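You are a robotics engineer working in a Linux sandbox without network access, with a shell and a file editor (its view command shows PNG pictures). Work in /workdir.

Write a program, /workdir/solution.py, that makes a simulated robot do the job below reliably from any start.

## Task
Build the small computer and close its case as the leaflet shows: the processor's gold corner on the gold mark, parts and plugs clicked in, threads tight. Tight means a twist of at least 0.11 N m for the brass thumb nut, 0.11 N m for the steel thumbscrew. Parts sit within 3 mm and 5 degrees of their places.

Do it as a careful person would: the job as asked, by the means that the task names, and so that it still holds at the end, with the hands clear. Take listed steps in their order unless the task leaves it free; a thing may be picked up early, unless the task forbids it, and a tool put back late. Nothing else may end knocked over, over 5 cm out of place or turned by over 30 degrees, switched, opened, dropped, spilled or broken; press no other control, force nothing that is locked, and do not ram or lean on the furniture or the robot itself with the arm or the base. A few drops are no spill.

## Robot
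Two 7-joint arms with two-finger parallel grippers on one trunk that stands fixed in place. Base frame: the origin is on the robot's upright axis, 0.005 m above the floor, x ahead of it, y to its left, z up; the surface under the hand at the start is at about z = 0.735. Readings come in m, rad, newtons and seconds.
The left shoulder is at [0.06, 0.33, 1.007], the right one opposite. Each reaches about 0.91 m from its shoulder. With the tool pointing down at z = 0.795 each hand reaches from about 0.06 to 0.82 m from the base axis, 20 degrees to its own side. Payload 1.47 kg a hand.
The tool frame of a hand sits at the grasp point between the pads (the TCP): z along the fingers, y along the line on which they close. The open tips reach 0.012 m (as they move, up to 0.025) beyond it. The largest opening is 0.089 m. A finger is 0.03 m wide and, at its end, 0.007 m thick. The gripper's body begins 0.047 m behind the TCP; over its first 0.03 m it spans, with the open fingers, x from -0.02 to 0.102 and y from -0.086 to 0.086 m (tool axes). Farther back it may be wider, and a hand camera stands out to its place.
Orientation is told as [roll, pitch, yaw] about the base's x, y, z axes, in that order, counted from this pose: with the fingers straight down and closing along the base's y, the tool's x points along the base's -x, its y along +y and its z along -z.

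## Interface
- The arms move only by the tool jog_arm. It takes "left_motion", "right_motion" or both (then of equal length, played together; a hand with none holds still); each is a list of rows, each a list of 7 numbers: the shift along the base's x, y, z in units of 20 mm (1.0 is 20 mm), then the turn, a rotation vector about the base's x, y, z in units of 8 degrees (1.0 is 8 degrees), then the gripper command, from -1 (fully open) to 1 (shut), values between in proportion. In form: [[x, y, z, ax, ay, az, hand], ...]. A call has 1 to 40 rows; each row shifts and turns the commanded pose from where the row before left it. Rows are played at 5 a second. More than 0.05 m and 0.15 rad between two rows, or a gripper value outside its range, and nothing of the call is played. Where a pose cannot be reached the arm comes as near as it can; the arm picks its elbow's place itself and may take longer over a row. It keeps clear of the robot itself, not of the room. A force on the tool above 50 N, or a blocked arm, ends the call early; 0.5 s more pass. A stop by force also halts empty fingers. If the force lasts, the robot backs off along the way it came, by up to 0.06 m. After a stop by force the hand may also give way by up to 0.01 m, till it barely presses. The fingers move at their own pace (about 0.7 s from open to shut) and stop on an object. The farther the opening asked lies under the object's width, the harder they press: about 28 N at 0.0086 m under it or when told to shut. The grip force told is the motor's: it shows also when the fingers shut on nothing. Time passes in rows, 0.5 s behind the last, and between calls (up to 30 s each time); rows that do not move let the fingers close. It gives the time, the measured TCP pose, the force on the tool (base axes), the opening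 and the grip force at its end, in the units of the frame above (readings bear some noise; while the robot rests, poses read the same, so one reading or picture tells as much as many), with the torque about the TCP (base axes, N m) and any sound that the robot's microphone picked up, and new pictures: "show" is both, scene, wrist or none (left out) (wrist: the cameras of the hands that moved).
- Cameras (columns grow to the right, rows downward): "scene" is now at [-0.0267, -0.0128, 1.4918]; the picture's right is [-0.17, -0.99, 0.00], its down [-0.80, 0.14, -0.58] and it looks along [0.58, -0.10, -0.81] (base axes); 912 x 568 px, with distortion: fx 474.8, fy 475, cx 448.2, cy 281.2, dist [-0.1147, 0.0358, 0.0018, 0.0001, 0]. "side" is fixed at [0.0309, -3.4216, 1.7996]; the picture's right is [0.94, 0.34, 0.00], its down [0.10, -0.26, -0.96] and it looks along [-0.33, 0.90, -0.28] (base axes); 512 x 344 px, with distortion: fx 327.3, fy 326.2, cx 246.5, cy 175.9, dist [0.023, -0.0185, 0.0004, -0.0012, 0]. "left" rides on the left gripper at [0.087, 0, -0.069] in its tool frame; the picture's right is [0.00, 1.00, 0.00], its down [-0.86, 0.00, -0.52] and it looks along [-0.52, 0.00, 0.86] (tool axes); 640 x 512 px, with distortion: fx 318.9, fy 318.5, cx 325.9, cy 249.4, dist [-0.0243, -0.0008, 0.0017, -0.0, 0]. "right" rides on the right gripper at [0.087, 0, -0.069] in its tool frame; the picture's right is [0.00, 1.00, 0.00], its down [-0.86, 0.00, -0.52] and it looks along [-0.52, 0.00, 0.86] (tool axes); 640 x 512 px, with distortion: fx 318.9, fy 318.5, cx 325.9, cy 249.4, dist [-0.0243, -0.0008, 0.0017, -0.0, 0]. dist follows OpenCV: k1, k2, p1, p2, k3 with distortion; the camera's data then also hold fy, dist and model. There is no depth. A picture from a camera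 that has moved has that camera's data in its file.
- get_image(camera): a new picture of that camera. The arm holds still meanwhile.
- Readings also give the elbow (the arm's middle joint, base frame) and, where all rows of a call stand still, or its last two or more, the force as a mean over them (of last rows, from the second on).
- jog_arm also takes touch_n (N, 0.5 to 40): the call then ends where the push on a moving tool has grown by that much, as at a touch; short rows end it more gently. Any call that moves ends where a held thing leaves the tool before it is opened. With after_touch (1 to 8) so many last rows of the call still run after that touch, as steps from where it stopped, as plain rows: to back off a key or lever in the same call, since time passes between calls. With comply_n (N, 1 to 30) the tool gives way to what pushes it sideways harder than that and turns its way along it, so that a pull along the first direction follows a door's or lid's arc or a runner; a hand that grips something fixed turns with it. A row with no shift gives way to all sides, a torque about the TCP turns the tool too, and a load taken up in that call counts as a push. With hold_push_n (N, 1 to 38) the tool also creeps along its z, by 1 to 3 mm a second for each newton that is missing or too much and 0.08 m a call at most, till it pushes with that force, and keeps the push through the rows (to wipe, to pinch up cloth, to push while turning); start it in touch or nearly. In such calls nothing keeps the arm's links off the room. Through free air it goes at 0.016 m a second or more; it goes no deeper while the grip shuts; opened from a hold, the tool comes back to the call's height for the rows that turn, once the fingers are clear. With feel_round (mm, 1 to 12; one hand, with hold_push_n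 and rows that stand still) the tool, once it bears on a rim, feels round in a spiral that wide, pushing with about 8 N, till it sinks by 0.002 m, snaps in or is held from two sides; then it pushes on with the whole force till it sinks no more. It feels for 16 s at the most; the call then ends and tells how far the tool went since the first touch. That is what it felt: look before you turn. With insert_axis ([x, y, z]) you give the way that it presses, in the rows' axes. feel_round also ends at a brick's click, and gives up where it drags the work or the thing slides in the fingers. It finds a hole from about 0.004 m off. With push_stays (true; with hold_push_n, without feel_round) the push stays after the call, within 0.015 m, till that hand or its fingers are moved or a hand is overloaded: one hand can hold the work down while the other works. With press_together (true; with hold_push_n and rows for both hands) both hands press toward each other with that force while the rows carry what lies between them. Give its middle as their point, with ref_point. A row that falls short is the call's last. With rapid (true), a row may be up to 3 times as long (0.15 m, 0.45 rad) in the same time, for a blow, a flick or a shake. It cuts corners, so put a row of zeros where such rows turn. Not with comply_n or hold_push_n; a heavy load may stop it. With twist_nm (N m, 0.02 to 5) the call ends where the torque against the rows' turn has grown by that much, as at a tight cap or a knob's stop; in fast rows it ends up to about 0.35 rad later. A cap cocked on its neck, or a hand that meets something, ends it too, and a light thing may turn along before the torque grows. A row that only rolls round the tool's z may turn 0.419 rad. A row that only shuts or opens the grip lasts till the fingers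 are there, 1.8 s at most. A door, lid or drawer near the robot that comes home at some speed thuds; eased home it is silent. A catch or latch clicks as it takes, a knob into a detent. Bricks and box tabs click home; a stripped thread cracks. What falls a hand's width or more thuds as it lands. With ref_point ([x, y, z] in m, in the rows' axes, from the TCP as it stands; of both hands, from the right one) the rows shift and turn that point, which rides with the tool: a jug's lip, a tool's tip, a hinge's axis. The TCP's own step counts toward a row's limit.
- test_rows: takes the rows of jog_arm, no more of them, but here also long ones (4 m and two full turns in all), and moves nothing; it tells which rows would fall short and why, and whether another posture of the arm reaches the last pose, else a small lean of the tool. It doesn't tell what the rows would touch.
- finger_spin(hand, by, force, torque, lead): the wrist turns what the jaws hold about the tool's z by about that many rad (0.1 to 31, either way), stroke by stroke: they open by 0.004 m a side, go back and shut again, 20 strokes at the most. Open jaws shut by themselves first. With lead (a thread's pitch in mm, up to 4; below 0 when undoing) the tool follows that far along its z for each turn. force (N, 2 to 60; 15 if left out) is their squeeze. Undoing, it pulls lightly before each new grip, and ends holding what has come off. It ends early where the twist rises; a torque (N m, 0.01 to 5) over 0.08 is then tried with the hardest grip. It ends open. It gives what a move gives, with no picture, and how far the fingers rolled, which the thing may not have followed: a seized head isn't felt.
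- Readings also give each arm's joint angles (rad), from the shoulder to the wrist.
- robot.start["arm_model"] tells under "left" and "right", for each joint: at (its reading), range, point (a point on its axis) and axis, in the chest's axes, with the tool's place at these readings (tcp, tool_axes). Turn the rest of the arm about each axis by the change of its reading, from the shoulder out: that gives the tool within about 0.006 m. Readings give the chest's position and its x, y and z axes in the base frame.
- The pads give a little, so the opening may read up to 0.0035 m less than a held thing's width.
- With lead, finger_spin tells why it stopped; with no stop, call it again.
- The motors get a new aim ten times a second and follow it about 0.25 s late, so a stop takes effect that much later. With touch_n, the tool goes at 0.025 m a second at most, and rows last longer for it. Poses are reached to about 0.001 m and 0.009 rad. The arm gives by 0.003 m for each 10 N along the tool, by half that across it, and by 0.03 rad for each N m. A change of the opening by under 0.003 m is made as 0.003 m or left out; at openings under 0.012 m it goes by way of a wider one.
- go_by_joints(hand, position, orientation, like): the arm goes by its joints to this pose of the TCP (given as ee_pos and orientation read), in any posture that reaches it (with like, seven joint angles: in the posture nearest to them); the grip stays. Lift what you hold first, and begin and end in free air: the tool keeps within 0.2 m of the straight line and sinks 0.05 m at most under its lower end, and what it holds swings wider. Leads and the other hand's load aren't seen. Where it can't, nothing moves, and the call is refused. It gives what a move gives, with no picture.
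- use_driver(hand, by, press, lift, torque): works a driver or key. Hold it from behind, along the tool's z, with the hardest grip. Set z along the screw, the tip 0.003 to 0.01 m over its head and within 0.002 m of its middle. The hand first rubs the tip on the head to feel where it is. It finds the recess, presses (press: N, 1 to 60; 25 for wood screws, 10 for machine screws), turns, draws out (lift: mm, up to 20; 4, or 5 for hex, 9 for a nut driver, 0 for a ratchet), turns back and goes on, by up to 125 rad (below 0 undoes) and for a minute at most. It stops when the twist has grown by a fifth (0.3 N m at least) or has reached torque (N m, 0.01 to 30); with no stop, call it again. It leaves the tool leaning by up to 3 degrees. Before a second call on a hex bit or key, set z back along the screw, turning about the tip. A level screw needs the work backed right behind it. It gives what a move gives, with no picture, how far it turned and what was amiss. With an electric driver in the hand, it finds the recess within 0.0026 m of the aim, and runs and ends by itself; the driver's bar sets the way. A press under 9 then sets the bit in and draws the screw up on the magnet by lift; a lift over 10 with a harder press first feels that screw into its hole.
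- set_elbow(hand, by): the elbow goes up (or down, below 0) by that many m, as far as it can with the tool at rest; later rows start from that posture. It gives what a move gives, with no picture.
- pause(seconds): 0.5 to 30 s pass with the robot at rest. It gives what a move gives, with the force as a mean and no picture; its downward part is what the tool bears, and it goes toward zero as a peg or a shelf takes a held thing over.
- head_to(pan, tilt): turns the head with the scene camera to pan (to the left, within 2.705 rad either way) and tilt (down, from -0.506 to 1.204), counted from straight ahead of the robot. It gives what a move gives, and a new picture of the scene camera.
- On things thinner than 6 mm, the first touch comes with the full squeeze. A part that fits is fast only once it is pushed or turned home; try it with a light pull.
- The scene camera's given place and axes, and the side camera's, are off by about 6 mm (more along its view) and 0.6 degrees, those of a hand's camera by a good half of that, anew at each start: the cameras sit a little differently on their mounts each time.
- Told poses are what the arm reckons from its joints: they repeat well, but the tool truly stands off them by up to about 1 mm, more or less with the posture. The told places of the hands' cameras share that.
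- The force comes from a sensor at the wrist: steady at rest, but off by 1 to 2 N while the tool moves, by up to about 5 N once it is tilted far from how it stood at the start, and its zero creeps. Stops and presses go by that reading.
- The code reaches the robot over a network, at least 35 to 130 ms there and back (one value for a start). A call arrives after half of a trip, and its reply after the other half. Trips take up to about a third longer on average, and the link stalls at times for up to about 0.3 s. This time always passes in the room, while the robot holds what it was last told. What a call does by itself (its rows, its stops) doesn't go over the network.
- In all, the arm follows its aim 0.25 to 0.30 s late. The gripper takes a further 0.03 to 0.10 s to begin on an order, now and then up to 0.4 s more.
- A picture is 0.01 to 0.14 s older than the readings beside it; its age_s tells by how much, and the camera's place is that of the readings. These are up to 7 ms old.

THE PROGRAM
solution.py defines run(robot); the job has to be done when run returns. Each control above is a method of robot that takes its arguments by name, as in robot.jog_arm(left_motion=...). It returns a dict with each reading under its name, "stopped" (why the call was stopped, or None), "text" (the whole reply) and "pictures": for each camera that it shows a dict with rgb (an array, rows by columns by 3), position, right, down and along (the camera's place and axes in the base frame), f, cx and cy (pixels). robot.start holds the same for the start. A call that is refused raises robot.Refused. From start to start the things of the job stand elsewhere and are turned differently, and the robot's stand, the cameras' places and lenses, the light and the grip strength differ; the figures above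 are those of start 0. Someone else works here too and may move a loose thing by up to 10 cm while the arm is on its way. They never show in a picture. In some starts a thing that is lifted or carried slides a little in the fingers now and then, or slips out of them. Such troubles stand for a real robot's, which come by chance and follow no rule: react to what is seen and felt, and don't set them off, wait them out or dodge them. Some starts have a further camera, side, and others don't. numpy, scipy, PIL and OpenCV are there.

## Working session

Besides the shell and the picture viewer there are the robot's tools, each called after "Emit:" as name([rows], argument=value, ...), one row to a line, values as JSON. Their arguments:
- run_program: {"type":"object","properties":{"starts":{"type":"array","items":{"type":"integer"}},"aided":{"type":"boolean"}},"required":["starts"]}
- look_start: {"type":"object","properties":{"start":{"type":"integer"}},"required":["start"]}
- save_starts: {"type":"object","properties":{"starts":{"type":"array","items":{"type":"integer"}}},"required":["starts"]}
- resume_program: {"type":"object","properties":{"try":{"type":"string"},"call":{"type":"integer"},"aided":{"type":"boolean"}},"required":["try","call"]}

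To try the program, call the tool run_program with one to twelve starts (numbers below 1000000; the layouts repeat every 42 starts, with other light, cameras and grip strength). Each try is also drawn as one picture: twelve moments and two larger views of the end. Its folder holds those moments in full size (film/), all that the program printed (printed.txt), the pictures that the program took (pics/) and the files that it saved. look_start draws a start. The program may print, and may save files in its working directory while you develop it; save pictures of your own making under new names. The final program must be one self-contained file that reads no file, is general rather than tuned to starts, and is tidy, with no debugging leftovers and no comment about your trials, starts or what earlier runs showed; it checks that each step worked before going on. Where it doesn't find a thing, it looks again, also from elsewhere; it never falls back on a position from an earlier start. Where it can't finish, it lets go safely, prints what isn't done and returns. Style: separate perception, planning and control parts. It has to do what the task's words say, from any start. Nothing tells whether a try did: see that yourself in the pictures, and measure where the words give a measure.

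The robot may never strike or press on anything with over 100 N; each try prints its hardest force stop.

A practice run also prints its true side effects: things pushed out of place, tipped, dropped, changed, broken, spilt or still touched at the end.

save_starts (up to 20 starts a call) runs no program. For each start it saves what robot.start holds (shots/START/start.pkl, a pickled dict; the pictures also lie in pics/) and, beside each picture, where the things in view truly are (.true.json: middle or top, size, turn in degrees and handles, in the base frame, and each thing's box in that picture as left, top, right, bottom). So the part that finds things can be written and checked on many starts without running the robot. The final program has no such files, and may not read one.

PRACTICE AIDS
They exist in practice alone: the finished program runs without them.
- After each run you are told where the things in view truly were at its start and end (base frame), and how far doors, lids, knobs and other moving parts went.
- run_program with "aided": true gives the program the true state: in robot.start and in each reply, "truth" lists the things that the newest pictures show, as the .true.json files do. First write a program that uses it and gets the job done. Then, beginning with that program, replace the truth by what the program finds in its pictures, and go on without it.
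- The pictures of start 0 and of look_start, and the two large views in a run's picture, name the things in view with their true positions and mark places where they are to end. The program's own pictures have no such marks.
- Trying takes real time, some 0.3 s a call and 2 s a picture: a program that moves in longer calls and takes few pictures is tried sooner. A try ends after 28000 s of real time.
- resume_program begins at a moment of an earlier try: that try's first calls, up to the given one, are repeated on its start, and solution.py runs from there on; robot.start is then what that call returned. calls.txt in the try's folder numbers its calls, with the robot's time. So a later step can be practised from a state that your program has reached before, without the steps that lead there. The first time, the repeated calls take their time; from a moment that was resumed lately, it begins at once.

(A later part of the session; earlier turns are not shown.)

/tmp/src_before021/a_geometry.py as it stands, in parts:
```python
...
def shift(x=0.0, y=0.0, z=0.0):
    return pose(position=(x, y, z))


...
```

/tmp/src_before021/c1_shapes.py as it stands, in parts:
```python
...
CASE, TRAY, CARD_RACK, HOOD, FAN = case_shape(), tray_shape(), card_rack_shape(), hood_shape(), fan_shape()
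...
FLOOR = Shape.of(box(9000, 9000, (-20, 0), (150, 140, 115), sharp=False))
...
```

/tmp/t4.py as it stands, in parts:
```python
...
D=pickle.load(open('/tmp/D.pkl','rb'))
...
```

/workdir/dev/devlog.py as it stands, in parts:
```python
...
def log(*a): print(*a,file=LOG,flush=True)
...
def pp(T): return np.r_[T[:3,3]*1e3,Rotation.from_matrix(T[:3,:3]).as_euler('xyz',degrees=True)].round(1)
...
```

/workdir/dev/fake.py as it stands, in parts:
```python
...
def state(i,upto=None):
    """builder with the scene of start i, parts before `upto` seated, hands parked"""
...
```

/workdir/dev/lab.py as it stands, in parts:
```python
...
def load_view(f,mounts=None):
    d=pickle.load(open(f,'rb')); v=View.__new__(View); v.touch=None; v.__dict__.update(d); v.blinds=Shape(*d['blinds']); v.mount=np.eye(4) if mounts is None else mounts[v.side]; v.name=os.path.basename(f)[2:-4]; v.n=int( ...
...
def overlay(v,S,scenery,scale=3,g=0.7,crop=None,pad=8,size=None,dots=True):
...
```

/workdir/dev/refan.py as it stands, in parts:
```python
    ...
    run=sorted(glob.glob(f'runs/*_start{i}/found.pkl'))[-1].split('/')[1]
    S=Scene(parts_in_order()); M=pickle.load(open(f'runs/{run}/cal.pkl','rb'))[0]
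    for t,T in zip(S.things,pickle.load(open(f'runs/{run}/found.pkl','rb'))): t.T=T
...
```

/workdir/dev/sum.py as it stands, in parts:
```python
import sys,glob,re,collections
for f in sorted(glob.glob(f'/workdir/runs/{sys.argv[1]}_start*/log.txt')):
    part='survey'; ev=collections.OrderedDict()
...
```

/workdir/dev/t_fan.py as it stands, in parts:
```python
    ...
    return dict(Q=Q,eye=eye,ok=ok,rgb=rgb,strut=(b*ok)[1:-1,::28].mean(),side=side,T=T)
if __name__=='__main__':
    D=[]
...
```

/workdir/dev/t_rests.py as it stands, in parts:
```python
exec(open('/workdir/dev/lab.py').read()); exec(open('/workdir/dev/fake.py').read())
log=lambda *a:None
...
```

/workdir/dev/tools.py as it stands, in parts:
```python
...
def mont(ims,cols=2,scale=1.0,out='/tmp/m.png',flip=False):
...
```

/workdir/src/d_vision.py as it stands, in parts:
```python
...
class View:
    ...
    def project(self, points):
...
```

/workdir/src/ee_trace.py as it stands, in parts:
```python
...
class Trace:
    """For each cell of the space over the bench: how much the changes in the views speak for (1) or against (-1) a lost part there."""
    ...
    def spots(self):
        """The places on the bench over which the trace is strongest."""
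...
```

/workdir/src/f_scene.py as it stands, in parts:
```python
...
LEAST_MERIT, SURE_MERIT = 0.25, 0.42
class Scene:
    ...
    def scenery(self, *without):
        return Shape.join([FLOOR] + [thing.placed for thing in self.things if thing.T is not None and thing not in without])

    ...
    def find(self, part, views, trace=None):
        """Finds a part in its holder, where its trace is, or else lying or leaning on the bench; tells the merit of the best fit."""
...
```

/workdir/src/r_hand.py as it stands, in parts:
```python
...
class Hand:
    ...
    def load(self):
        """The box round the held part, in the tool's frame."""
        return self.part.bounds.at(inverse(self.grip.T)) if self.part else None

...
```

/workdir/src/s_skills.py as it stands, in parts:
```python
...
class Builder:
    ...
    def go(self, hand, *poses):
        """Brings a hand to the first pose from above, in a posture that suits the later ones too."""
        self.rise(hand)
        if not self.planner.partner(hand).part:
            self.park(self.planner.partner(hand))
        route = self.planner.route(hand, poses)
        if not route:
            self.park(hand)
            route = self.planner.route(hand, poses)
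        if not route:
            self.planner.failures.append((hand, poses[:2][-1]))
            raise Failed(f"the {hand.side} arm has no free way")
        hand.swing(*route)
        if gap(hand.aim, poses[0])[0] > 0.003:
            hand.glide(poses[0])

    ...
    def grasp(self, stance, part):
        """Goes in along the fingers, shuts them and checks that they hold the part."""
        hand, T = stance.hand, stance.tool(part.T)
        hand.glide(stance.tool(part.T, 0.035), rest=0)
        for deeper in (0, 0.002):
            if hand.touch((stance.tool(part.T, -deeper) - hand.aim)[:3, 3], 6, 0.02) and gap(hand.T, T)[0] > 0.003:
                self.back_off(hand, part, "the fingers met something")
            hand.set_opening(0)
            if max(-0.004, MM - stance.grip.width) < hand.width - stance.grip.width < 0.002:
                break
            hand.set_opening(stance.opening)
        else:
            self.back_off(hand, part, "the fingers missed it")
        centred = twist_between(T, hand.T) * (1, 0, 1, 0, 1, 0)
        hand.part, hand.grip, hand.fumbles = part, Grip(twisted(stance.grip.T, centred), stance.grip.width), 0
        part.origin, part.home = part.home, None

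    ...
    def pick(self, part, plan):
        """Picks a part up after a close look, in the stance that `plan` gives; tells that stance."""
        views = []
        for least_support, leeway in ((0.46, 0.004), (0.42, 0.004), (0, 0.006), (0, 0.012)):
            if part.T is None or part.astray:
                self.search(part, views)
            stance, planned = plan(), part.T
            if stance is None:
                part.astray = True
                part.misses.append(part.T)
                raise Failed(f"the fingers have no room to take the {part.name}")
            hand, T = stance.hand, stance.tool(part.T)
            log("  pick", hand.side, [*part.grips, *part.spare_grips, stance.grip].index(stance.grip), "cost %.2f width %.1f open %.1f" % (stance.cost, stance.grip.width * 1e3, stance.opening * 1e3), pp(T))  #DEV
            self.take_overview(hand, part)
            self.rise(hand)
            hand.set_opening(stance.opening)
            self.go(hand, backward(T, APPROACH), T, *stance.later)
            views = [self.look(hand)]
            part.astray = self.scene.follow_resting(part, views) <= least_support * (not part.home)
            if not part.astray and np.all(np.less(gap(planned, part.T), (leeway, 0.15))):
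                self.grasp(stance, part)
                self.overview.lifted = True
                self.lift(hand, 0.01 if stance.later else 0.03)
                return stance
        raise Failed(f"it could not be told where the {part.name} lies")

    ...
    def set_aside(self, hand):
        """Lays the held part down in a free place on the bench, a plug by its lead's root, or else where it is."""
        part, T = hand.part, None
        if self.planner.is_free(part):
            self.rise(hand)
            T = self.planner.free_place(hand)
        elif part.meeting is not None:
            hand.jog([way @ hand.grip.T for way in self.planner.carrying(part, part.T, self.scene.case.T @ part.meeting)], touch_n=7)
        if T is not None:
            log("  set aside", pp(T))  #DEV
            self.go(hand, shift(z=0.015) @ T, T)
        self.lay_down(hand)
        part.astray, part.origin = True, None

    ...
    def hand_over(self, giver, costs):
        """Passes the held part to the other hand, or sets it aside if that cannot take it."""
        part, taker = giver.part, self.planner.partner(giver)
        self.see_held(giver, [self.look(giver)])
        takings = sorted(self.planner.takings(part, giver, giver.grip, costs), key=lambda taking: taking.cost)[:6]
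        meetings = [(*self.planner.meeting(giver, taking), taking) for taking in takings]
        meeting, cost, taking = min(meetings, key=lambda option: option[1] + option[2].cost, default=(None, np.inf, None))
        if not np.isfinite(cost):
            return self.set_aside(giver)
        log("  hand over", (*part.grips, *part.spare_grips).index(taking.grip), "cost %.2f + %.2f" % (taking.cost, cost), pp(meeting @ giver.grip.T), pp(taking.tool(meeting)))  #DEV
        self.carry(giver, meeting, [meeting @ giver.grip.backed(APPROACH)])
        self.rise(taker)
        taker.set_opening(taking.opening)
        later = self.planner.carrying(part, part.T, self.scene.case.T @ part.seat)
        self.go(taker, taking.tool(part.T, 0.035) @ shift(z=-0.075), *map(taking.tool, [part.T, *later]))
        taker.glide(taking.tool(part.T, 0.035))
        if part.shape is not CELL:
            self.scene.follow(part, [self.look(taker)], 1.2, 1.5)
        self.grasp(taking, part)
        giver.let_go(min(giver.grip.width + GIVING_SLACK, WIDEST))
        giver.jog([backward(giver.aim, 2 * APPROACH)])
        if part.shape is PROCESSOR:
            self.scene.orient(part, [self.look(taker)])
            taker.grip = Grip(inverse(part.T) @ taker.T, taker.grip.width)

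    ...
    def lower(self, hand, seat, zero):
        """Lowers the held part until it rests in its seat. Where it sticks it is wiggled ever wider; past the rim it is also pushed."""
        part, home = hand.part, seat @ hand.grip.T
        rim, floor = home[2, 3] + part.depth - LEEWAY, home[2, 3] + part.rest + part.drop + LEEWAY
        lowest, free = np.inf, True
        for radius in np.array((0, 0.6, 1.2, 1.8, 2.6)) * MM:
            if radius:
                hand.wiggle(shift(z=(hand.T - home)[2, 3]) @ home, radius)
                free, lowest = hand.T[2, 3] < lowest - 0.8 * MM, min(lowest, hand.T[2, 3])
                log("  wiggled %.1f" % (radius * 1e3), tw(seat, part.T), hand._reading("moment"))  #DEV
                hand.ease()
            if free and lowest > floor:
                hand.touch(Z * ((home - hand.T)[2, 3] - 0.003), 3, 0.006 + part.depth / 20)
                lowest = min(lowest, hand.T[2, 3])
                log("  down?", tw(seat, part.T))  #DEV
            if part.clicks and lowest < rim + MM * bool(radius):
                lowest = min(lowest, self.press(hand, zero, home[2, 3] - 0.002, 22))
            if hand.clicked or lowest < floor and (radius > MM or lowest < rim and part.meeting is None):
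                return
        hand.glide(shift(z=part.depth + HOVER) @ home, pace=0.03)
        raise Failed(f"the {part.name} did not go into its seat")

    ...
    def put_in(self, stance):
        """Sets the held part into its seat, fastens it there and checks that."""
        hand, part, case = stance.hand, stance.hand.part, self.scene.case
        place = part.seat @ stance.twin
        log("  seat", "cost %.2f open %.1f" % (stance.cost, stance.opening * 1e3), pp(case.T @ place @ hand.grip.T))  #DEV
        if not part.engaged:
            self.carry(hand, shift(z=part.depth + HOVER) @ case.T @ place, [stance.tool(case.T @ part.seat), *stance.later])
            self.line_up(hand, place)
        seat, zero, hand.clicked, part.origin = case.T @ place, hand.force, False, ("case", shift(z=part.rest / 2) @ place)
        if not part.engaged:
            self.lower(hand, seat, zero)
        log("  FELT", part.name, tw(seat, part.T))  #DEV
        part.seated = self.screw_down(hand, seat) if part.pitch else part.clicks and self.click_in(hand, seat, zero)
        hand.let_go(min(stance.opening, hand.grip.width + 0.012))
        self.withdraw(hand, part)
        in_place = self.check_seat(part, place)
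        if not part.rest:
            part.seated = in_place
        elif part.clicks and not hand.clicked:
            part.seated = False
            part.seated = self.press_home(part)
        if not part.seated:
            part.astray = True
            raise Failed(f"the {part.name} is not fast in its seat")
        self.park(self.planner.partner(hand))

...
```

Emit:
run_program(starts=[2,3,9,13,16,17,19,0,5,8,12,29], aided=true)

```text
start 2: the program ran to its end; ended at 1648 s after 976 calls; force stops 0; side effects: mini disk on the floor; picture: runs/021_start2/film.png
truly, at the start (base frame, m): black case hood middle [0.713, -0.467, 0.819], turned 101.0 degrees; square processor middle [0.451, -0.046, 0.761], turned -81.0 degrees; low fan cooler middle [0.494, 0.225, 0.763], turned -15.0 degrees; blue memory module middle [0.666, 0.332, 0.765], turned -80.0 degrees; blue memory module middle [0.672, 0.295, 0.765], turned -80.0 degrees; green network card middle [0.681, 0.247, 0.786], turned -81.0 degrees; red sound card middle [0.689, 0.201, 0.786], turned -81.0 degrees; solid-state disk middle [0.537, 0.364, 0.798], turned -97.0 degrees; solid-state disk middle [0.498, 0.369, 0.798], turned -97.0 degrees; solid-state disk middle [0.458, 0.374, 0.798], turned -97.0 degrees; clock cell middle [0.46, -0.103, 0.757], turned -81.0 degrees; brass thumb nut middle [0.409, 0.031, 0.75], turned 18.0 degrees; brass thumb nut middle [0.468, -0.306, 0.754], turned 10.0 degrees; orange heat sink middle [0.465, 0.128, 0.753], turned -86.0 degrees; white case fan middle [0.38, 0.176, 0.755], turned 98.0 degrees; black power plug middle [0.706, -0.223, 0.794], turned 96.0 degrees
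truly, at the end (base frame, m): black case hood middle [0.676, -0.474, 0.819], turned -174.0 degrees; low fan cooler middle [0.625, -0.033, 0.79], turned -84.0 degrees; blue memory module middle [0.665, 0.332, 0.765], turned -80.0 degrees; blue memory module middle [0.668, 0.304, 0.757], turned 100.0 degrees; green network card middle [0.682, 0.244, 0.786], turned -80.0 degrees; red sound card middle [0.69, 0.199, 0.786], turned -80.0 degrees; solid-state disk middle [0.537, 0.364, 0.798], turned -97.0 degrees; solid-state disk middle [0.498, 0.369, 0.798], turned -97.0 degrees; solid-state disk middle [0.281, 0.041, 0.006], turned -13.0 degrees; clock cell middle [0.46, -0.101, 0.757], turned -81.0 degrees; brass thumb nut middle [0.409, 0.031, 0.75], turned 18.0 degrees; brass thumb nut middle [0.487, 0.271, 0.75], turned -7.0 degrees; orange heat sink middle [0.459, 0.127, 0.753], turned -86.0 degrees; white case fan middle [0.38, 0.176, 0.755], turned 98.0 degrees; black power plug middle [0.661, -0.133, 0.776], turned 96.0 degrees; steel thumbscrew middle [0.397, 0.087, 0.752], turned -55.0 degrees
FAILED left memory module Failed('the fingers have no room to take the left memory module')
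FAILED rear disk Failed('the rear disk was not found')

start 3: the program ran to its end; ended at 2091 s after 1224 calls; force stops 0; side effects: none; picture: runs/021_start3/film.png
truly, at the start (base frame, m): black case hood middle [0.459, -0.449, 0.823], turned 87.0 degrees; square processor middle [0.3, 0.134, 0.766], turned -84.0 degrees; low fan cooler middle [0.316, 0.317, 0.767], turned 107.0 degrees; blue memory module middle [0.56, 0.517, 0.769], turned -81.0 degrees; blue memory module middle [0.566, 0.479, 0.769], turned -81.0 degrees; green network card middle [0.575, 0.431, 0.79], turned -81.0 degrees; red sound card middle [0.582, 0.386, 0.79], turned -81.0 degrees; solid-state disk middle [0.437, 0.47, 0.802], turned -105.0 degrees; solid-state disk middle [0.398, 0.481, 0.802], turned -105.0 degrees; solid-state disk middle [0.36, 0.491, 0.802], turned -105.0 degrees; clock cell middle [0.306, 0.077, 0.761], turned -84.0 degrees; brass thumb nut middle [0.299, 0.189, 0.754], turned -51.0 degrees; brass thumb nut middle [0.434, -0.202, 0.754], turned 119.0 degrees; orange heat sink middle [0.337, 0.24, 0.757], turned -83.0 degrees; white case fan middle [0.595, 0.276, 0.76], turned 12.0 degrees; black power plug middle [0.56, -0.103, 0.799], turned 96.0 degrees
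truly, at the end (base frame, m): black case hood middle [0.459, -0.449, 0.823], turned 87.0 degrees; low fan cooler middle [0.316, 0.317, 0.767], turned 107.0 degrees; blue memory module middle [0.493, 0.007, 0.78], turned -87.0 degrees; green network card middle [0.575, 0.429, 0.79], turned -81.0 degrees; red sound card middle [0.55, 0.136, 0.801], turned -87.0 degrees; solid-state disk middle [0.437, 0.47, 0.802], turned -105.0 degrees; solid-state disk middle [0.398, 0.481, 0.802], turned -105.0 degrees; solid-state disk middle [0.36, 0.491, 0.802], turned -105.0 degrees; brass thumb nut middle [0.434, -0.202, 0.754], turned 119.0 degrees; white case fan middle [0.592, 0.275, 0.76], turned 8.0 degrees; black power plug middle [0.519, -0.02, 0.78], turned 93.0 degrees; red data plug middle [0.437, -0.024, 0.779], turned 94.0 degrees; steel thumbscrew middle [0.364, -0.204, 0.756], turned -172.0 degrees; steel thumbscrew middle [0.533, -0.194, 0.756], turned 33.0 degrees; disk holder middle [0.398, 0.481, 0.762], turned -105.0 degrees; card holder middle [0.57, 0.448, 0.761], turned -81.0 degrees
FAILED heat sink Failed('no grip was found that can seat the heat sink')

start 9: the program ran to its end; ended at 1552 s after 936 calls; force stops 0; side effects: mini nut on the floor; picture: runs/021_start9/film.png
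truly, at the start (base frame, m): black case hood middle [0.65, -0.421, 0.806], turned 40.0 degrees; square processor middle [0.334, 0.025, 0.749], turned -80.0 degrees; low fan cooler middle [0.409, 0.228, 0.75], turned -178.0 degrees; blue memory module middle [0.51, 0.438, 0.752], turned -75.0 degrees; blue memory module middle [0.52, 0.402, 0.752], turned -75.0 degrees; green network card middle [0.534, 0.355, 0.773], turned -75.0 degrees; red sound card middle [0.545, 0.31, 0.773], turned -75.0 degrees; solid-state disk middle [0.342, 0.342, 0.785], turned -94.0 degrees; solid-state disk middle [0.302, 0.345, 0.785], turned -94.0 degrees; clock cell middle [0.344, -0.031, 0.744], turned -80.0 degrees; brass thumb nut middle [0.291, 0.239, 0.737], turned 114.0 degrees; brass thumb nut middle [0.33, -0.162, 0.739], turned -36.0 degrees; orange heat sink middle [0.496, 0.153, 0.74], turned 18.0 degrees; white case fan middle [0.331, 0.154, 0.743], turned -73.0 degrees; black power plug middle [0.612, -0.192, 0.782], turned 100.0 degrees; red data plug middle [0.561, -0.201, 0.781], turned 154.0 degrees
truly, at the end (base frame, m): black case hood middle [0.601, -0.444, 0.806], turned 10.0 degrees; square processor middle [0.517, -0.008, 0.755], turned -80.0 degrees; low fan cooler middle [0.409, 0.228, 0.75], turned -178.0 degrees; blue memory module middle [0.51, 0.438, 0.752], turned -75.0 degrees; blue memory module middle [0.52, 0.401, 0.752], turned -75.0 degrees; green network card middle [0.564, 0.092, 0.784], turned -79.0 degrees; red sound card middle [0.545, 0.31, 0.773], turned -76.0 degrees; clock cell middle [0.344, -0.031, 0.744], turned -80.0 degrees; white case fan middle [0.623, -0.015, 0.81], turned -80.0 degrees; black power plug middle [0.56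, -0.106, 0.763], turned 100.0 degrees; red data plug middle [0.479, -0.121, 0.763], turned 100.0 degrees; steel thumbscrew middle [0.37, -0.274, 0.739], turned 125.0 degrees; steel thumbscrew middle [0.426, -0.248, 0.737], turned -28.0 degrees; disk holder middle [0.302, 0.345, 0.745], turned -94.0 degrees; card holder middle [0.527, 0.373, 0.744], turned -75.0 degrees
FAILED front thumb nut Failed('the front thumb nut was not found')

start 13: the program ran to its end; ended at 1950 s after 1138 calls; force stops 0; side effects: none; picture: runs/021_start13/film.png
truly, at the start (base frame, m): black case hood middle [0.553, -0.321, 0.823], turned -79.0 degrees; square processor middle [0.332, 0.189, 0.766], turned -79.0 degrees; low fan cooler middle [0.319, 0.298, 0.767], turned -40.0 degrees; blue memory module middle [0.509, 0.559, 0.769], turned -77.0 degrees; blue memory module middle [0.517, 0.522, 0.769], turned -77.0 degrees; green network card middle [0.53, 0.474, 0.79], turned -77.0 degrees; red sound card middle [0.541, 0.43, 0.79], turned -77.0 degrees; solid-state disk middle [0.381, 0.469, 0.802], turned -87.0 degrees; solid-state disk middle [0.342, 0.467, 0.802], turned -87.0 degrees; solid-state disk middle [0.302, 0.465, 0.802], turned -87.0 degrees; clock cell middle [0.343, 0.133, 0.761], turned -79.0 degrees; brass thumb nut middle [0.357, -0.19, 0.755], turned 167.0 degrees; brass thumb nut middle [0.38, -0.116, 0.755], turned -92.0 degrees; orange heat sink middle [0.662, 0.301, 0.757], turned 140.0 degrees; white case fan middle [0.451, 0.302, 0.76], turned -2.0 degrees; black power plug middle [0.61, -0.069, 0.799], turned 102.0 degrees
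truly, at the end (base frame, m): black case hood middle [0.606, -0.321, 0.823], turned -167.0 degrees; square processor middle [0.332, 0.189, 0.766], turned -79.0 degrees; low fan cooler middle [0.317, 0.296, 0.767], turned -46.0 degrees; blue memory module middle [0.511, 0.55, 0.769], turned -77.0 degrees; blue memory module middle [0.532, 0.502, 0.76], turned 103.0 degrees; green network card middle [0.683, 0.34, 0.807], turned -76.0 degrees; red sound card middle [0.576, 0.299, 0.749], turned 11.0 degrees; solid-state disk middle [0.381, 0.469, 0.802], turned -87.0 degrees; solid-state disk middle [0.289, 0.36, 0.751], turned -46.0 degrees; solid-state disk middle [0.302, 0.465, 0.802], turned -87.0 degrees; clock cell middle [0.343, 0.133, 0.761], turned -79.0 degrees; brass thumb nut middle [0.357, -0.19, 0.755], turned 167.0 degrees; brass thumb nut middle [0.38, -0.116, 0.755], turned -92.0 degrees; white case fan middle [0.451, 0.302, 0.76], turned -2.0 degrees; steel thumbscrew middle [0.381, -0.27, 0.756], turned -74.0 degrees; disk holder middle [0.341, 0.467, 0.762], turned -87.0 degrees
FAILED left memory module Failed('the fingers have no room to take the left memory module')
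FAILED sound card Failed('the left hand was stopped on its way')
FAILED network card Failed('the network card was not found')
FAILED middle disk Failed('the fingers have no room to take the middle disk')

start 16: the program ran to its end; ended at 953 s after 569 calls; force stops 0; side effects: none; picture: runs/021_start16/film.png
truly, at the start (base frame, m): black case hood middle [0.561, -0.414, 0.812], turned -109.0 degrees; square processor middle [0.337, 0.128, 0.754], turned -98.0 degrees; low fan cooler middle [0.398, 0.274, 0.756], turned -13.0 degrees; blue memory module middle [0.566, 0.44, 0.758], turned -96.0 degrees; blue memory module middle [0.562, 0.402, 0.758], turned -96.0 degrees; green network card middle [0.558, 0.353, 0.779], turned -96.0 degrees; red sound card middle [0.553, 0.308, 0.779], turned -96.0 degrees; solid-state disk middle [0.426, 0.427, 0.791], turned -100.0 degrees; solid-state disk middle [0.386, 0.434, 0.791], turned -100.0 degrees; solid-state disk middle [0.347, 0.441, 0.791], turned -100.0 degrees; clock cell middle [0.33, 0.072, 0.75], turned -98.0 degrees; brass thumb nut middle [0.551, 0.234, 0.743], turned -153.0 degrees; brass thumb nut middle [0.247, 0.015, 0.74], turned 60.0 degrees; orange heat sink middle [0.659, 0.195, 0.746], turned -142.0 degrees; white case fan middle [0.465, 0.216, 0.766], turned -90.0 degrees; black power plug middle [0.526, -0.166, 0.787], turned 82.0 degrees
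truly, at the end (base frame, m): black case hood middle [0.428, -0.482, 0.812], turned 173.0 degrees; low fan cooler middle [0.494, 0.038, 0.783], turned 82.0 degrees; blue memory module middle [0.566, 0.44, 0.758], turned -96.0 degrees; blue memory module middle [0.562, 0.402, 0.758], turned -96.0 degrees; green network card middle [0.558, 0.353, 0.779], turned -96.0 degrees; red sound card middle [0.553, 0.308, 0.779], turned -96.0 degrees; solid-state disk middle [0.426, 0.427, 0.791], turned -100.0 degrees; solid-state disk middle [0.386, 0.434, 0.791], turned -100.0 degrees; solid-state disk middle [0.347, 0.441, 0.791], turned -100.0 degrees; clock cell middle [0.33, 0.072, 0.75], turned -98.0 degrees; brass thumb nut middle [0.551, 0.234, 0.743], turned -153.0 degrees; brass thumb nut middle [0.247, 0.015, 0.74], turned 60.0 degrees; orange heat sink middle [0.447, 0.121, 0.763], turned -97.0 degrees; white case fan middle [0.592, -0.001, 0.816], turned -97.0 degrees; black power plug middle [0.504, -0.068, 0.769], turned 83.0 degrees; red data plug middle [0.423, -0.057, 0.768], turned 82.0 degrees
solution.py:2535: UserWarning: Gimbal lock detected. Setting third angle to zero since it is not possible to uniquely determine all angles.
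  self.hand_over(hand, costs)

start 17: the program ran to its end; ended at 1516 s after 898 calls; force stops 0; side effects: mini screw on the floor; picture: runs/021_start17/film.png
truly, at the start (base frame, m): black case hood middle [0.43, -0.405, 0.811], turned -77.0 degrees; square processor middle [0.272, 0.099, 0.753], turned -88.0 degrees; low fan cooler middle [0.369, 0.239, 0.755], turned -177.0 degrees; blue memory module middle [0.49, 0.432, 0.757], turned -90.0 degrees; blue memory module middle [0.49, 0.394, 0.757], turned -90.0 degrees; green network card middle [0.491, 0.345, 0.778], turned -91.0 degrees; red sound card middle [0.491, 0.299, 0.778], turned -91.0 degrees; solid-state disk middle [0.37, 0.414, 0.79], turned -94.0 degrees; solid-state disk middle [0.33, 0.417, 0.79], turned -94.0 degrees; solid-state disk middle [0.29, 0.419, 0.79], turned -94.0 degrees; clock cell middle [0.274, 0.042, 0.749], turned -88.0 degrees; brass thumb nut middle [0.29, 0.225, 0.742], turned 61.0 degrees; brass thumb nut middle [0.249, -0.053, 0.743], turned -7.0 degrees; orange heat sink middle [0.293, 0.325, 0.745], turned 142.0 degrees; white case fan middle [0.606, 0.287, 0.747], turned -64.0 degrees; black power plug middle [0.513, -0.157, 0.786], turned 92.0 degrees
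truly, at the end (base frame, m): black case hood middle [0.465, -0.485, 0.811], turned 2.0 degrees; square processor middle [0.275, 0.094, 0.753], turned -89.0 degrees; low fan cooler middle [0.369, 0.239, 0.755], turned -177.0 degrees; blue memory module middle [0.45, -0.037, 0.768], turned -88.0 degrees; blue memory module middle [0.49, 0.395, 0.757], turned -91.0 degrees; green network card middle [0.491, 0.346, 0.778], turned -91.0 degrees; red sound card middle [0.49, 0.3, 0.778], turned -91.0 degrees; solid-state disk middle [0.37, 0.414, 0.79], turned -94.0 degrees; solid-state disk middle [0.33, 0.417, 0.79], turned -94.0 degrees; solid-state disk middle [0.29, 0.419, 0.79], turned -94.0 degrees; clock cell middle [0.322, 0.036, 0.736], turned 19.0 degrees; brass thumb nut middle [0.29, 0.225, 0.742], turned 61.0 degrees; brass thumb nut middle [0.248, -0.052, 0.742], turned -6.0 degrees; orange heat sink middle [0.293, 0.325, 0.745], turned 142.0 degrees; white case fan middle [0.606, 0.287, 0.747], turned -64.0 degrees; black power plug middle [0.476, -0.064, 0.768], turned 92.0 degrees
FAILED clock cell Failed('the fingers have no room to take the clock cell')
FAILED data plug Failed('the data plug was not found')
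FAILED left thumbscrew Failed('the fingers have no room to take the left thumbscrew')

start 19: the program ran to its end; ended at 1061 s after 632 calls; force stops 0; side effects: none; picture: runs/021_start19/film.png
truly, at the start (base frame, m): black case hood middle [0.374, -0.446, 0.806], turned -90.0 degrees; square processor middle [0.277, 0.055, 0.749], turned -91.0 degrees; low fan cooler middle [0.259, 0.184, 0.75], turned 10.0 degrees; blue memory module middle [0.566, 0.367, 0.752], turned -93.0 degrees; blue memory module middle [0.564, 0.329, 0.752], turned -93.0 degrees; green network card middle [0.563, 0.28, 0.773], turned -93.0 degrees; red sound card middle [0.56, 0.234, 0.773], turned -93.0 degrees; solid-state disk middle [0.426, 0.351, 0.785], turned -96.0 degrees; solid-state disk middle [0.386, 0.355, 0.785], turned -96.0 degrees; solid-state disk middle [0.347, 0.359, 0.785], turned -96.0 degrees; clock cell middle [0.276, -0.002, 0.744], turned -91.0 degrees; brass thumb nut middle [0.208, 0.02, 0.737], turned 121.0 degrees; brass thumb nut middle [0.537, -0.329, 0.737], turned 0.0 degrees; orange heat sink middle [0.314, 0.445, 0.74], turned -88.0 degrees; white case fan middle [0.385, 0.205, 0.743], turned 14.0 degrees; black power plug middle [0.494, -0.207, 0.782], turned 90.0 degrees
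truly, at the end (base frame, m): black case hood middle [0.374, -0.446, 0.806], turned -90.0 degrees; square processor middle [0.277, 0.055, 0.749], turned -91.0 degrees; low fan cooler middle [0.259, 0.184, 0.75], turned 10.0 degrees; blue memory module middle [0.566, 0.366, 0.752], turned -93.0 degrees; blue memory module middle [0.564, 0.328, 0.752], turned -93.0 degrees; green network card middle [0.563, 0.279, 0.773], turned -93.0 degrees; red sound card middle [0.499, 0.041, 0.784], turned -90.0 degrees; solid-state disk middle [0.345, -0.185, 0.792], turned 90.0 degrees; solid-state disk middle [0.386, 0.355, 0.785], turned -96.0 degrees; solid-state disk middle [0.346, 0.359, 0.785], turned -96.0 degrees; clock cell middle [0.276, -0.002, 0.744], turned -91.0 degrees; brass thumb nut middle [0.537, -0.329, 0.737], turned 0.0 degrees; orange heat sink middle [0.314, 0.445, 0.74], turned -88.0 degrees; white case fan middle [0.385, 0.205, 0.743], turned 14.0 degrees; black power plug middle [0.495, -0.207, 0.782], turned 90.0 degrees; red data plug middle [0.378, -0.113, 0.762], turned 91.0 degrees
FAILED rear thumb nut Failed('the rear thumb nut was not found')
FAILED power plug Failed('the fingers met something')

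start 0: the program ran to its end; ended at 932 s after 575 calls; force stops 0; side effects: none; picture: runs/021_start0/film.png
truly, at the start (base frame, m): black case hood middle [0.526, -0.434, 0.811], turned 178.0 degrees; square processor middle [0.415, 0.077, 0.753], turned -104.0 degrees; low fan cooler middle [0.462, 0.261, 0.755], turned -102.0 degrees; blue memory module middle [0.751, 0.386, 0.757], turned -113.0 degrees; blue memory module middle [0.737, 0.351, 0.757], turned -113.0 degrees; green network card middle [0.719, 0.306, 0.778], turned -113.0 degrees; red sound card middle [0.702, 0.263, 0.778], turned -113.0 degrees; solid-state disk middle [0.552, 0.373, 0.79], turned -108.0 degrees; solid-state disk middle [0.514, 0.386, 0.79], turned -108.0 degrees; solid-state disk middle [0.476, 0.398, 0.79], turned -108.0 degrees; clock cell middle [0.401, 0.022, 0.749], turned -104.0 degrees; brass thumb nut middle [0.733, 0.145, 0.742], turned -134.0 degrees; brass thumb nut middle [0.366, 0.149, 0.742], turned -28.0 degrees; orange heat sink middle [0.612, 0.466, 0.745], turned -45.0 degrees; white case fan middle [0.555, 0.182, 0.747], turned 76.0 degrees; black power plug middle [0.572, -0.214, 0.786], turned 76.0 degrees
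truly, at the end (base frame, m): black case hood middle [0.526, -0.434, 0.811], turned 178.0 degrees; square processor middle [0.415, 0.077, 0.753], turned -104.0 degrees; low fan cooler middle [0.462, 0.261, 0.755], turned -102.0 degrees; blue memory module middle [0.542, -0.08, 0.768], turned -103.0 degrees; blue memory module middle [0.547, -0.057, 0.768], turned -103.0 degrees; green network card middle [0.644, 0.066, 0.789], turned -104.0 degrees; red sound card middle [0.699, 0.259, 0.778], turned -113.0 degrees; solid-state disk middle [0.552, 0.373, 0.79], turned -108.0 degrees; solid-state disk middle [0.514, 0.386, 0.79], turned -108.0 degrees; solid-state disk middle [0.476, 0.398, 0.79], turned -108.0 degrees; clock cell middle [0.401, 0.022, 0.749], turned -104.0 degrees; brass thumb nut middle [0.733, 0.145, 0.742], turned -134.0 degrees; brass thumb nut middle [0.366, 0.149, 0.742], turned -28.0 degrees; orange heat sink middle [0.612, 0.466, 0.745], turned -45.0 degrees; white case fan middle [0.555, 0.182, 0.747], turned 76.0 degrees; black power plug middle [0.559, -0.113, 0.767], turned 77.0 degrees

start 5: the program ran to its end; ended at 1027 s after 579 calls; force stops 0; side effects: none; picture: runs/021_start5/film.png
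truly, at the start (base frame, m): black case hood middle [0.728, -0.437, 0.812], turned -164.0 degrees; square processor middle [0.476, 0.129, 0.755], turned -97.0 degrees; low fan cooler middle [0.496, 0.256, 0.756], turned 128.0 degrees; blue memory module middle [0.706, 0.443, 0.758], turned -93.0 degrees; blue memory module middle [0.704, 0.405, 0.758], turned -93.0 degrees; green network card middle [0.702, 0.356, 0.779], turned -93.0 degrees; red sound card middle [0.7, 0.31, 0.779], turned -93.0 degrees; solid-state disk middle [0.558, 0.389, 0.791], turned -101.0 degrees; solid-state disk middle [0.519, 0.396, 0.791], turned -101.0 degrees; solid-state disk middle [0.479, 0.403, 0.791], turned -101.0 degrees; clock cell middle [0.469, 0.073, 0.75], turned -97.0 degrees; brass thumb nut middle [0.397, -0.069, 0.744], turned 3.0 degrees; brass thumb nut middle [0.416, -0.215, 0.744], turned -4.0 degrees; orange heat sink middle [0.691, 0.186, 0.746], turned 109.0 degrees; white case fan middle [0.625, 0.245, 0.766], turned -99.0 degrees; black power plug middle [0.658, -0.191, 0.788], turned 82.0 degrees
truly, at the end (base frame, m): black case hood middle [0.595, -0.038, 0.818], turned -98.0 degrees; low fan cooler middle [0.598, 0.014, 0.783], turned -98.0 degrees; blue memory module middle [0.706, 0.445, 0.758], turned -93.0 degrees; blue memory module middle [0.704, 0.407, 0.758], turned -93.0 degrees; green network card middle [0.702, 0.357, 0.779], turned -93.0 degrees; red sound card middle [0.7, 0.311, 0.779], turned -94.0 degrees; solid-state disk middle [0.558, 0.389, 0.791], turned -101.0 degrees; solid-state disk middle [0.519, 0.396, 0.791], turned -101.0 degrees; solid-state disk middle [0.479, 0.403, 0.791], turned -101.0 degrees; clock cell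 middle [0.468, 0.073, 0.75], turned -98.0 degrees; brass thumb nut middle [0.397, -0.069, 0.744], turned 3.0 degrees; brass thumb nut middle [0.416, -0.215, 0.744], turned -4.0 degrees; white case fan middle [0.625, 0.245, 0.766], turned -99.0 degrees; steel thumbscrew middle [0.491, 0.229, 0.748], turned 51.0 degrees; steel thumbscrew middle [0.437, -0.37, 0.745], turned -98.0 degrees; disk holder middle [0.519, 0.396, 0.751], turned -101.0 degrees

start 8: the program ran to its end; ended at 2043 s after 1266 calls; force stops 0; side effects: none; picture: runs/021_start8/film.png
truly, at the start (base frame, m): black case hood middle [0.606, -0.389, 0.816], turned 175.0 degrees; square processor middle [0.489, 0.135, 0.759], turned -104.0 degrees; low fan cooler middle [0.611, 0.315, 0.76], turned -106.0 degrees; blue memory module middle [0.814, 0.431, 0.762], turned -100.0 degrees; blue memory module middle [0.807, 0.393, 0.762], turned -100.0 degrees; green network card middle [0.801, 0.345, 0.783], turned -100.0 degrees; red sound card middle [0.793, 0.299, 0.783], turned -100.0 degrees; solid-state disk middle [0.653, 0.469, 0.795], turned -80.0 degrees; solid-state disk middle [0.614, 0.462, 0.795], turned -80.0 degrees; solid-state disk middle [0.574, 0.455, 0.795], turned -80.0 degrees; clock cell middle [0.475, 0.08, 0.754], turned -104.0 degrees; brass thumb nut middle [0.514, 0.366, 0.747], turned -54.0 degrees; brass thumb nut middle [0.48, -0.034, 0.747], turned -8.0 degrees; orange heat sink middle [0.51, 0.281, 0.75], turned -34.0 degrees; white case fan middle [0.578, 0.241, 0.753], turned -8.0 degrees; black power plug middle [0.658, -0.164, 0.792], turned 76.0 degrees
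truly, at the end (base frame, m): black case hood middle [0.606, -0.389, 0.816], turned 175.0 degrees; square processor middle [0.478, 0.129, 0.759], turned -106.0 degrees; low fan cooler middle [0.612, 0.315, 0.76], turned -106.0 degrees; blue memory module middle [0.815, 0.441, 0.762], turned -100.0 degrees; blue memory module middle [0.808, 0.404, 0.762], turned -100.0 degrees; green network card middle [0.801, 0.357, 0.783], turned -100.0 degrees; red sound card middle [0.706, 0.22, 0.742], turned -5.0 degrees; solid-state disk middle [0.653, 0.469, 0.795], turned -80.0 degrees; solid-state disk middle [0.614, 0.462, 0.795], turned -80.0 degrees; solid-state disk middle [0.803, 0.32, 0.758], turned -103.0 degrees; clock cell middle [0.469, 0.073, 0.754], turned -103.0 degrees; brass thumb nut middle [0.514, 0.366, 0.747], turned -54.0 degrees; brass thumb nut middle [0.794, 0.179, 0.747], turned -169.0 degrees; orange heat sink middle [0.51, 0.281, 0.75], turned -34.0 degrees; white case fan middle [0.742, -0.008, 0.82], turned -104.0 degrees; black power plug middle [0.647, -0.063, 0.772], turned 77.0 degrees
FAILED sound card Failed('it slipped out of the fingers')
FAILED rear disk Failed('the fingers have no room to take the rear disk')

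start 12: the program ran to its end; ended at 1518 s after 974 calls; force stops 0; side effects: none; picture: runs/021_start12/film.png
truly, at the start (base frame, m): black case hood middle [0.492, -0.406, 0.81], turned -5.0 degrees; square processor middle [0.395, 0.131, 0.752], turned -99.0 degrees; low fan cooler middle [0.428, 0.25, 0.754], turned 68.0 degrees; blue memory module middle [0.674, 0.451, 0.756], turned -81.0 degrees; blue memory module middle [0.68, 0.414, 0.756], turned -81.0 degrees; green network card middle [0.689, 0.366, 0.777], turned -81.0 degrees; red sound card middle [0.696, 0.32, 0.777], turned -81.0 degrees; solid-state disk middle [0.504, 0.435, 0.789], turned -97.0 degrees; solid-state disk middle [0.464, 0.44, 0.789], turned -97.0 degrees; solid-state disk middle [0.425, 0.446, 0.789], turned -97.0 degrees; clock cell middle [0.386, 0.075, 0.748], turned -99.0 degrees; brass thumb nut middle [0.494, -0.241, 0.741], turned 97.0 degrees; brass thumb nut middle [0.338, -0.199, 0.741], turned 55.0 degrees; orange heat sink middle [0.561, 0.241, 0.744], turned -124.0 degrees; white case fan middle [0.658, 0.224, 0.746], turned 106.0 degrees; black power plug middle [0.583, -0.167, 0.785], turned 81.0 degrees
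truly, at the end (base frame, m): black case hood middle [0.552, -0.014, 0.816], turned -99.0 degrees; square processor middle [0.395, 0.131, 0.752], turned -99.0 degrees; low fan cooler middle [0.428, 0.25, 0.754], turned 68.0 degrees; blue memory module middle [0.675, 0.449, 0.756], turned -82.0 degrees; green network card middle [0.635, 0.117, 0.788], turned -99.0 degrees; red sound card middle [0.695, 0.318, 0.777], turned -82.0 degrees; solid-state disk middle [0.504, 0.435, 0.789], turned -97.0 degrees; solid-state disk middle [0.464, 0.44, 0.789], turned -97.0 degrees; solid-state disk middle [0.425, 0.446, 0.789], turned -97.0 degrees; brass thumb nut middle [0.494, -0.241, 0.741], turned 97.0 degrees; brass thumb nut middle [0.338, -0.199, 0.741], turned 55.0 degrees; orange heat sink middle [0.561, 0.241, 0.744], turned -124.0 degrees; white case fan middle [0.658, 0.224, 0.746], turned 106.0 degrees; steel thumbscrew middle [0.483, 0.388, 0.743], turned -47.0 degrees; steel thumbscrew middle [0.394, -0.3, 0.741], turned 14.0 degrees; disk holder middle [0.464, 0.44, 0.749], turned -97.0 degrees
FAILED power plug Failed('the fingers met something')

start 29: the program ran to its end; ended at 2375 s after 1557 calls; force stops 0; side effects: none; picture: runs/021_start29/film.png
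truly, at the start (base frame, m): black case hood middle [0.659, -0.184, 0.812], turned -1.0 degrees; square processor middle [0.345, 0.232, 0.754], turned -83.0 degrees; low fan cooler middle [0.526, 0.712, 0.756], turned 101.0 degrees; blue memory module middle [0.501, 0.596, 0.758], turned -89.0 degrees; blue memory module middle [0.501, 0.558, 0.758], turned -89.0 degrees; green network card middle [0.504, 0.509, 0.778], turned -90.0 degrees; red sound card middle [0.504, 0.463, 0.778], turned -90.0 degrees; solid-state disk middle [0.361, 0.554, 0.791], turned -82.0 degrees; solid-state disk middle [0.321, 0.549, 0.791], turned -82.0 degrees; solid-state disk middle [0.281, 0.543, 0.791], turned -82.0 degrees; clock cell middle [0.352, 0.175, 0.749], turned -83.0 degrees; brass thumb nut middle [0.315, 0.006, 0.743], turned 29.0 degrees; brass thumb nut middle [0.44, 0.36, 0.743], turned 152.0 degrees; orange heat sink middle [0.543, 0.386, 0.746], turned -138.0 degrees; white case fan middle [0.313, 0.4, 0.748], turned 3.0 degrees; black power plug middle [0.588, -0.001, 0.787], turned 97.0 degrees
truly, at the end (base frame, m): black case hood middle [0.611, -0.246, 0.812], turned 7.0 degrees; low fan cooler middle [0.503, 0.187, 0.783], turned -83.0 degrees; blue memory module middle [0.395, -0.291, 0.753], turned 0.0 degrees; green network card middle [0.502, 0.513, 0.778], turned -89.0 degrees; red sound card middle [0.647, 0.367, 0.737], turned -1.0 degrees; solid-state disk middle [0.361, 0.554, 0.791], turned -82.0 degrees; solid-state disk middle [0.321, 0.549, 0.791], turned -82.0 degrees; brass thumb nut middle [0.315, 0.006, 0.743], turned 29.0 degrees; white case fan middle [0.313, 0.4, 0.748], turned 3.0 degrees; black power plug middle [0.541,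 0.086, 0.769], turned 97.0 degrees; red data plug middle [0.459, 0.077, 0.768], turned 98.0 degrees; steel thumbscrew middle [0.367, -0.144, 0.744], turned 70.0 degrees; steel thumbscrew middle [0.393, -0.209, 0.744], turned 9.0 degrees; red data lead middle [0.481, 0.07, 0.792]; disk holder middle [0.321, 0.549, 0.751], turned -82.0 degrees; card holder middle [0.501, 0.532, 0.749], turned -89.0 degrees
FAILED right memory module Failed('the right memory module did not click in')
FAILED sound card Failed('no grip was found that can seat the sound card')
```

```bash
cd /workdir && cat > dev/ev.py <<'E'
import sys,glob,re
# ev.py RUN [start...]: event chains per part
AB={'it slipped out of the fingers':'slip','the fingers met something':'met','the fingers missed it':'miss'}
for f in sorted(glob.glob(f'/workdir/runs/{sys.argv[1]}_start*/log.txt'),key=lambda f:int(f.split('start')[1].split('/')[0])):
    s=f.split('start')[1].split('/')[0]
    if sys.argv[2:] and s not in sys.argv[2:]: continue
    P={}; part='survey'; hand=''
    for i,l in enumerate(open(f),1):
        k=None
        if l.startswith('PART'): part=l[5:].split(' cpu')[0]; P.setdefault(part,[f'@{i}'])
        elif l.startswith('FAILED'):
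            k=l.strip().split(': ',1)[-1]; k=AB.get(k) or next((w for w in ('no room','not found','not click','not go in','not fast','stopped','refused','no free way','no grip','caught','not be told','thread') if w in k),k[:40]); k=k.upper().replace(' ','_')+f'@{i}'
            if P.get(part,[''])[-1]=='D' and k.startswith('SLIP'): k=None
        elif l.startswith('DROP'): k='D'
        elif l.startswith('  trace'): k='t'
        elif l.startswith('  spots') and part!='survey': k='c'
        elif l.startswith('  hand over'): k='ho'
        elif l.startswith('  set aside'): k='aside'
        elif l.startswith('  draw'): k='draw'
        elif l.startswith('  nudge'): k='nudge'
        elif l.startswith('  seat'): k='seat'
        elif l.startswith('GAVE UP'): k='***'
        if k and (k!=P.setdefault(part,['@0'])[-1]): P[part].append(k)
    for p,v in P.items():
        if set(v[1:])-{'seat','ho'}: print(s,p,*v)
E
python3 dev/ev.py 021 | cut -c1-230
```

```text
0 left memory module @4 seat D t seat NOT_CLICK@112 CAUGHT@117 t seat
0 right memory module @192 D t D t seat
0 network card @332 D t D t seat
0 data plug @453 D t ho seat
0 power plug @554 D t NO_ROOM@590 t NO_ROOM@604 t ho seat
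2 processor @4 D t D t seat
2 cooler @120 seat D t seat
2 rear thumb nut @192 ho D t ho D t ho aside t STOPPED@327 t ho SLIP@373 t ho aside t
2 left memory module @455 seat D t NO_ROOM@496 t NO_ROOM@511 t NO_ROOM@526 t NO_ROOM@541 t NO_ROOM@561 ***
2 power plug @669 ho STOPPED@701 ho seat
2 rear disk @779 seat D t c NOT_FOUND@873 t c NOT_FOUND@937 t c NOT_FOUND@1006 t c NOT_FOUND@1052 t c NOT_FOUND@1124 ***
3 clock cell @4 D t aside t ho seat
3 heat sink @298 seat D t D t aside t ho seat SLIP@432 t aside t aside t aside t aside t aside NO_GRIP@607 t aside t aside t aside t aside t aside NO_GRIP@780 t aside t aside t aside t aside t aside NO_GRIP@972 ***
3 right memory module @986 seat D t ho seat
3 sound card @1111 seat D t ho D t ho seat
5 processor @4 D t seat
5 cooler @85 seat D t seat
5 heat sink @151 D t seat D t seat NOT_GO_IN@252 seat
5 hood @427 draw aside D c seat
5 right thumbscrew @550 ho D t ho D t ho aside t
8 front thumb nut @4 ho D t MISS@56 t D t ho aside t
8 sound card @173 D t aside t aside t aside t aside t aside NO_GRIP@360 t aside t aside t aside t aside t aside NO_GRIP@511 t aside t aside t aside t aside t aside NO_GRIP@662 t aside t aside t aside t aside t aside NO_GRIP@813 t 
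8 case fan @954 ho D t c D t ho seat
8 rear disk @1244 D t seat D t NO_ROOM@1319 t NO_ROOM@1336 t NO_ROOM@1353 t NO_ROOM@1370 ***
9 processor @4 seat D t ho aside t seat
9 front thumb nut @136 ho D t c NOT_FOUND@217 t c MISS@297 t c NOT_FOUND@346 t c t c NOT_FOUND@474 t c t c NOT_FOUND@603 ***
9 network card @623 D t D t ho seat
9 case fan @770 D t c D t ho seat
9 power plug @984 SLIP@995 ho seat
12 clock cell @4 D t aside t aside t aside t aside t NO_ROOM@223 t ho seat
12 left memory module @322 D t seat D t seat
12 network card @474 seat D t aside t aside t aside t ho seat
12 data plug @679 ho seat IT_FOUND_NO_WAY_THERE;_NOTHING_MOVED@722 seat
12 power plug @799 D t NO_ROOM@835 t NO_ROOM@849 t MET@871 t MET@895 t MET@919 ***
12 hood @942 aside seat
12 left thumbscrew @996 D t ho aside t
13 left memory module @5 D t seat D t NO_ROOM@79 t NO_ROOM@94 t NO_ROOM@109 t NO_ROOM@127 ***
13 sound card @144 D t aside t aside t aside t aside t aside NO_GRIP@331 t aside t aside t aside t aside t aside NO_GRIP@497 t aside t aside t aside t aside t aside NO_GRIP@661 t aside SLIP@693 STOPPED@695 ***
13 network card @724 seat D t c NOT_FOUND@796 t c NOT_FOUND@849 t c NOT_FOUND@898 t c NOT_FOUND@936 t c NOT_FOUND@976 ***
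13 power plug @1053 ho STOPPED@1084 ho seat
13 middle disk @1167 seat D t ho D t NO_ROOM@1266 t NO_ROOM@1281 t NO_ROOM@1296 t NO_ROOM@1311 ***
16 processor @4 D t D t seat
16 cooler @123 seat D t D t seat
16 heat sink @228 seat D t ho SLIP@284 t ho seat
16 case fan @360 c D t ho seat
16 power plug @549 ho STOPPED@583 ho seat
17 clock cell @4 D t seat D t MISS@124 t NO_ROOM@142 t NO_ROOM@163 t NO_ROOM@187 ***
17 right memory module @204 D t D t seat
17 data plug @346 D t MISS@458 t NO_ROOM@495 c NOT_FOUND@526 c NOT_FOUND@551 c NOT_FOUND@576 ***
17 left thumbscrew @683 ho D t c NO_ROOM@746 t c NO_ROOM@822 t c NO_ROOM@849 t c t c NO_ROOM@995 t c NO_ROOM@1072 ***
19 rear thumb nut @4 SLIP@19 t c NOT_FOUND@67 t c NOT_FOUND@114 t c NOT_FOUND@163 t c NOT_FOUND@212 t c NOT_FOUND@262 ***
19 sound card @279 seat D t D t ho seat
19 power plug @485 D t NO_ROOM@525 t NO_ROOM@541 t MET@568 t NO_ROOM@586 t MET@611 ***
19 front disk @634 D t seat
29 processor @4 seat D t D t NO_ROOM@82 t NO_ROOM@99 t aside t seat SLIP@178 t ho seat
29 cooler @247 seat D t ho seat
29 right memory module @337 seat D t ho seat NOT_CLICK@580 CAUGHT@585 t seat NOT_CLICK@669 seat NOT_FAST@753 t seat NOT_CLICK@821 *** aside
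29 sound card @854 D t aside t aside t SLIP@970 t aside t aside t aside t aside t aside SLIP@1153 t aside t aside t aside t aside t aside NO_GRIP@1315 t aside t aside t SLIP@1426 t aside t aside t aside t aside t aside NO_GRIP@159
29 power plug @1672 SLIP@1683 ho STOPPED@1721 ho seat
```

```bash
cd /workdir && cat > dev/tr.py <<'E'
exec(open('/workdir/dev/lab.py').read()); exec(open('/workdir/dev/fake.py').read())
note_fit=note_trace=lambda *a:None
def traces(run,tag=''): return sorted(glob.glob(f'/workdir/runs/{run}/t_*{tag}*.pkl'),key=lambda f:int(f.split('/t_')[1].split('_')[0]))
def load_trace(f):
    """builder in the state of a trace dump"""
    global log
    d=pickle.load(open(f,'rb')); D=os.path.dirname(f); i=int(D.split('start')[1]); M=pickle.load(open(D+'/cal.pkl','rb'))[0]
    keep,log=log,lambda *a:None; B,S,P,_=state(i); log=keep
    for t,(T,home,seated,misses) in zip(S.things,d['things']):
        t.T,t.misses=T,misses
        if isinstance(t,Part): t.home,t.seated=home,seated
    p=next(p for p in S.parts if p.name==d['part']); lv=functools.lru_cache(None)(lambda n:load_view(glob.glob(f'{D}/v_{n:03d}_*')[0],M))
    V=[lv(n) for n in d['views']]; pairs=[(lv(a),lv(b)) for a,b in d['pairs']]
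    return B,S,p,V,pairs,d['former']
def truth(f,V):
    out={}
    for v in V:
        u=os.path.dirname(f)+'/u_%03d.pkl'%v.n
        if os.path.exists(u):
            t=pickle.load(open(u,'rb')); out.update({str(x.get('middle')):x for x in (t if isinstance(t,list) else sum(t.values(),[]))})
    return list(out.values())
def crop(v,point,half,S=None,sc=None,size=300):
    c=v.project(np.array(point)); r=int(half*v.K[0,0]/np.linalg.norm(v.eye-point)); x,y=np.clip(c,r,(640-r,512-r)).astype(int)
    return overlay(v,S or FLOOR[:0] and None or TRAY.at(shift(z=-5)),sc or FLOOR,crop=(x-r,y-r,x+r,y+r),size=size,dots=S is not None)
if __name__=='__main__' and sys.argv[0].endswith('tr.py'):
    ims=[]; o=dict(a.split('=') for a in sys.argv[1:] if '=' in a); k=int(o.get('k',2))
    for a in (a for a in sys.argv[2:] if '=' not in a):
        s,tag,n=a.split(':'); f=traces(f'{sys.argv[1]}_start{s}',tag)[int(n)]; B,S,p,V,pairs,former=load_trace(f)
        log=(lambda *a:print(*a)) if 'v' in o else lambda *a:None
        tr=Trace(p,former,pairs,S.bench.placed,S.scenery(p)); m=S.find(p,V,tr); print(a,'merit %.2f'%m,(p.centre*1e3).round(),pp(p.T)[3:],'home' if p.home else '')
        at=p.centre if m>LEAST_MERIT or not tr.spots else tr.spots[0]
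        W=sorted(V,key=lambda v:np.linalg.norm(v.eye-at))[:k]
        ims+=[crop(v,at,p.size+0.025,p.placed if j==0 else None,S.scenery(p),int(o.get('size',300))) for j,v in enumerate(W)]
    mont(ims,int(o.get('cols',4)),1)
E
sed -i 's/S or FLOOR\[:0\] and None or TRAY/S or TRAY/' dev/tr.py
export OMP_NUM_THREADS=1; python3 dev/tr.py 021 2:left-mem:0 13:left-mem:1 8:rear-disk:1 13:middle-disk:1 17:cell:2 13:network:0 2>&1 | tail
```

```text
<sys>:0: UserWarning: Gimbal lock detected. Setting third angle to zero since it is not possible to uniquely determine all angles.
2:left-mem:0 merit 0.85 [666. 310. 753.] [ -74.2   -0.8 -167.2] 
13:left-mem:1 merit 1.00 [532. 504. 757.] [119.2   0.   13.1] 
8:rear-disk:1 merit 0.78 [796. 323. 756.] [ 91.7 -75.8  75.4] 
13:middle-disk:1 merit 0.97 [290. 360. 751.] [135.9  90.    0. ] 
17:cell:2 merit 1.11 [326.  25. 741.] [-22.9  78.3   7.2] 
13:network:0 merit 0.11 [530. 466. 790.] [ 0.   0.  12.7] home
```

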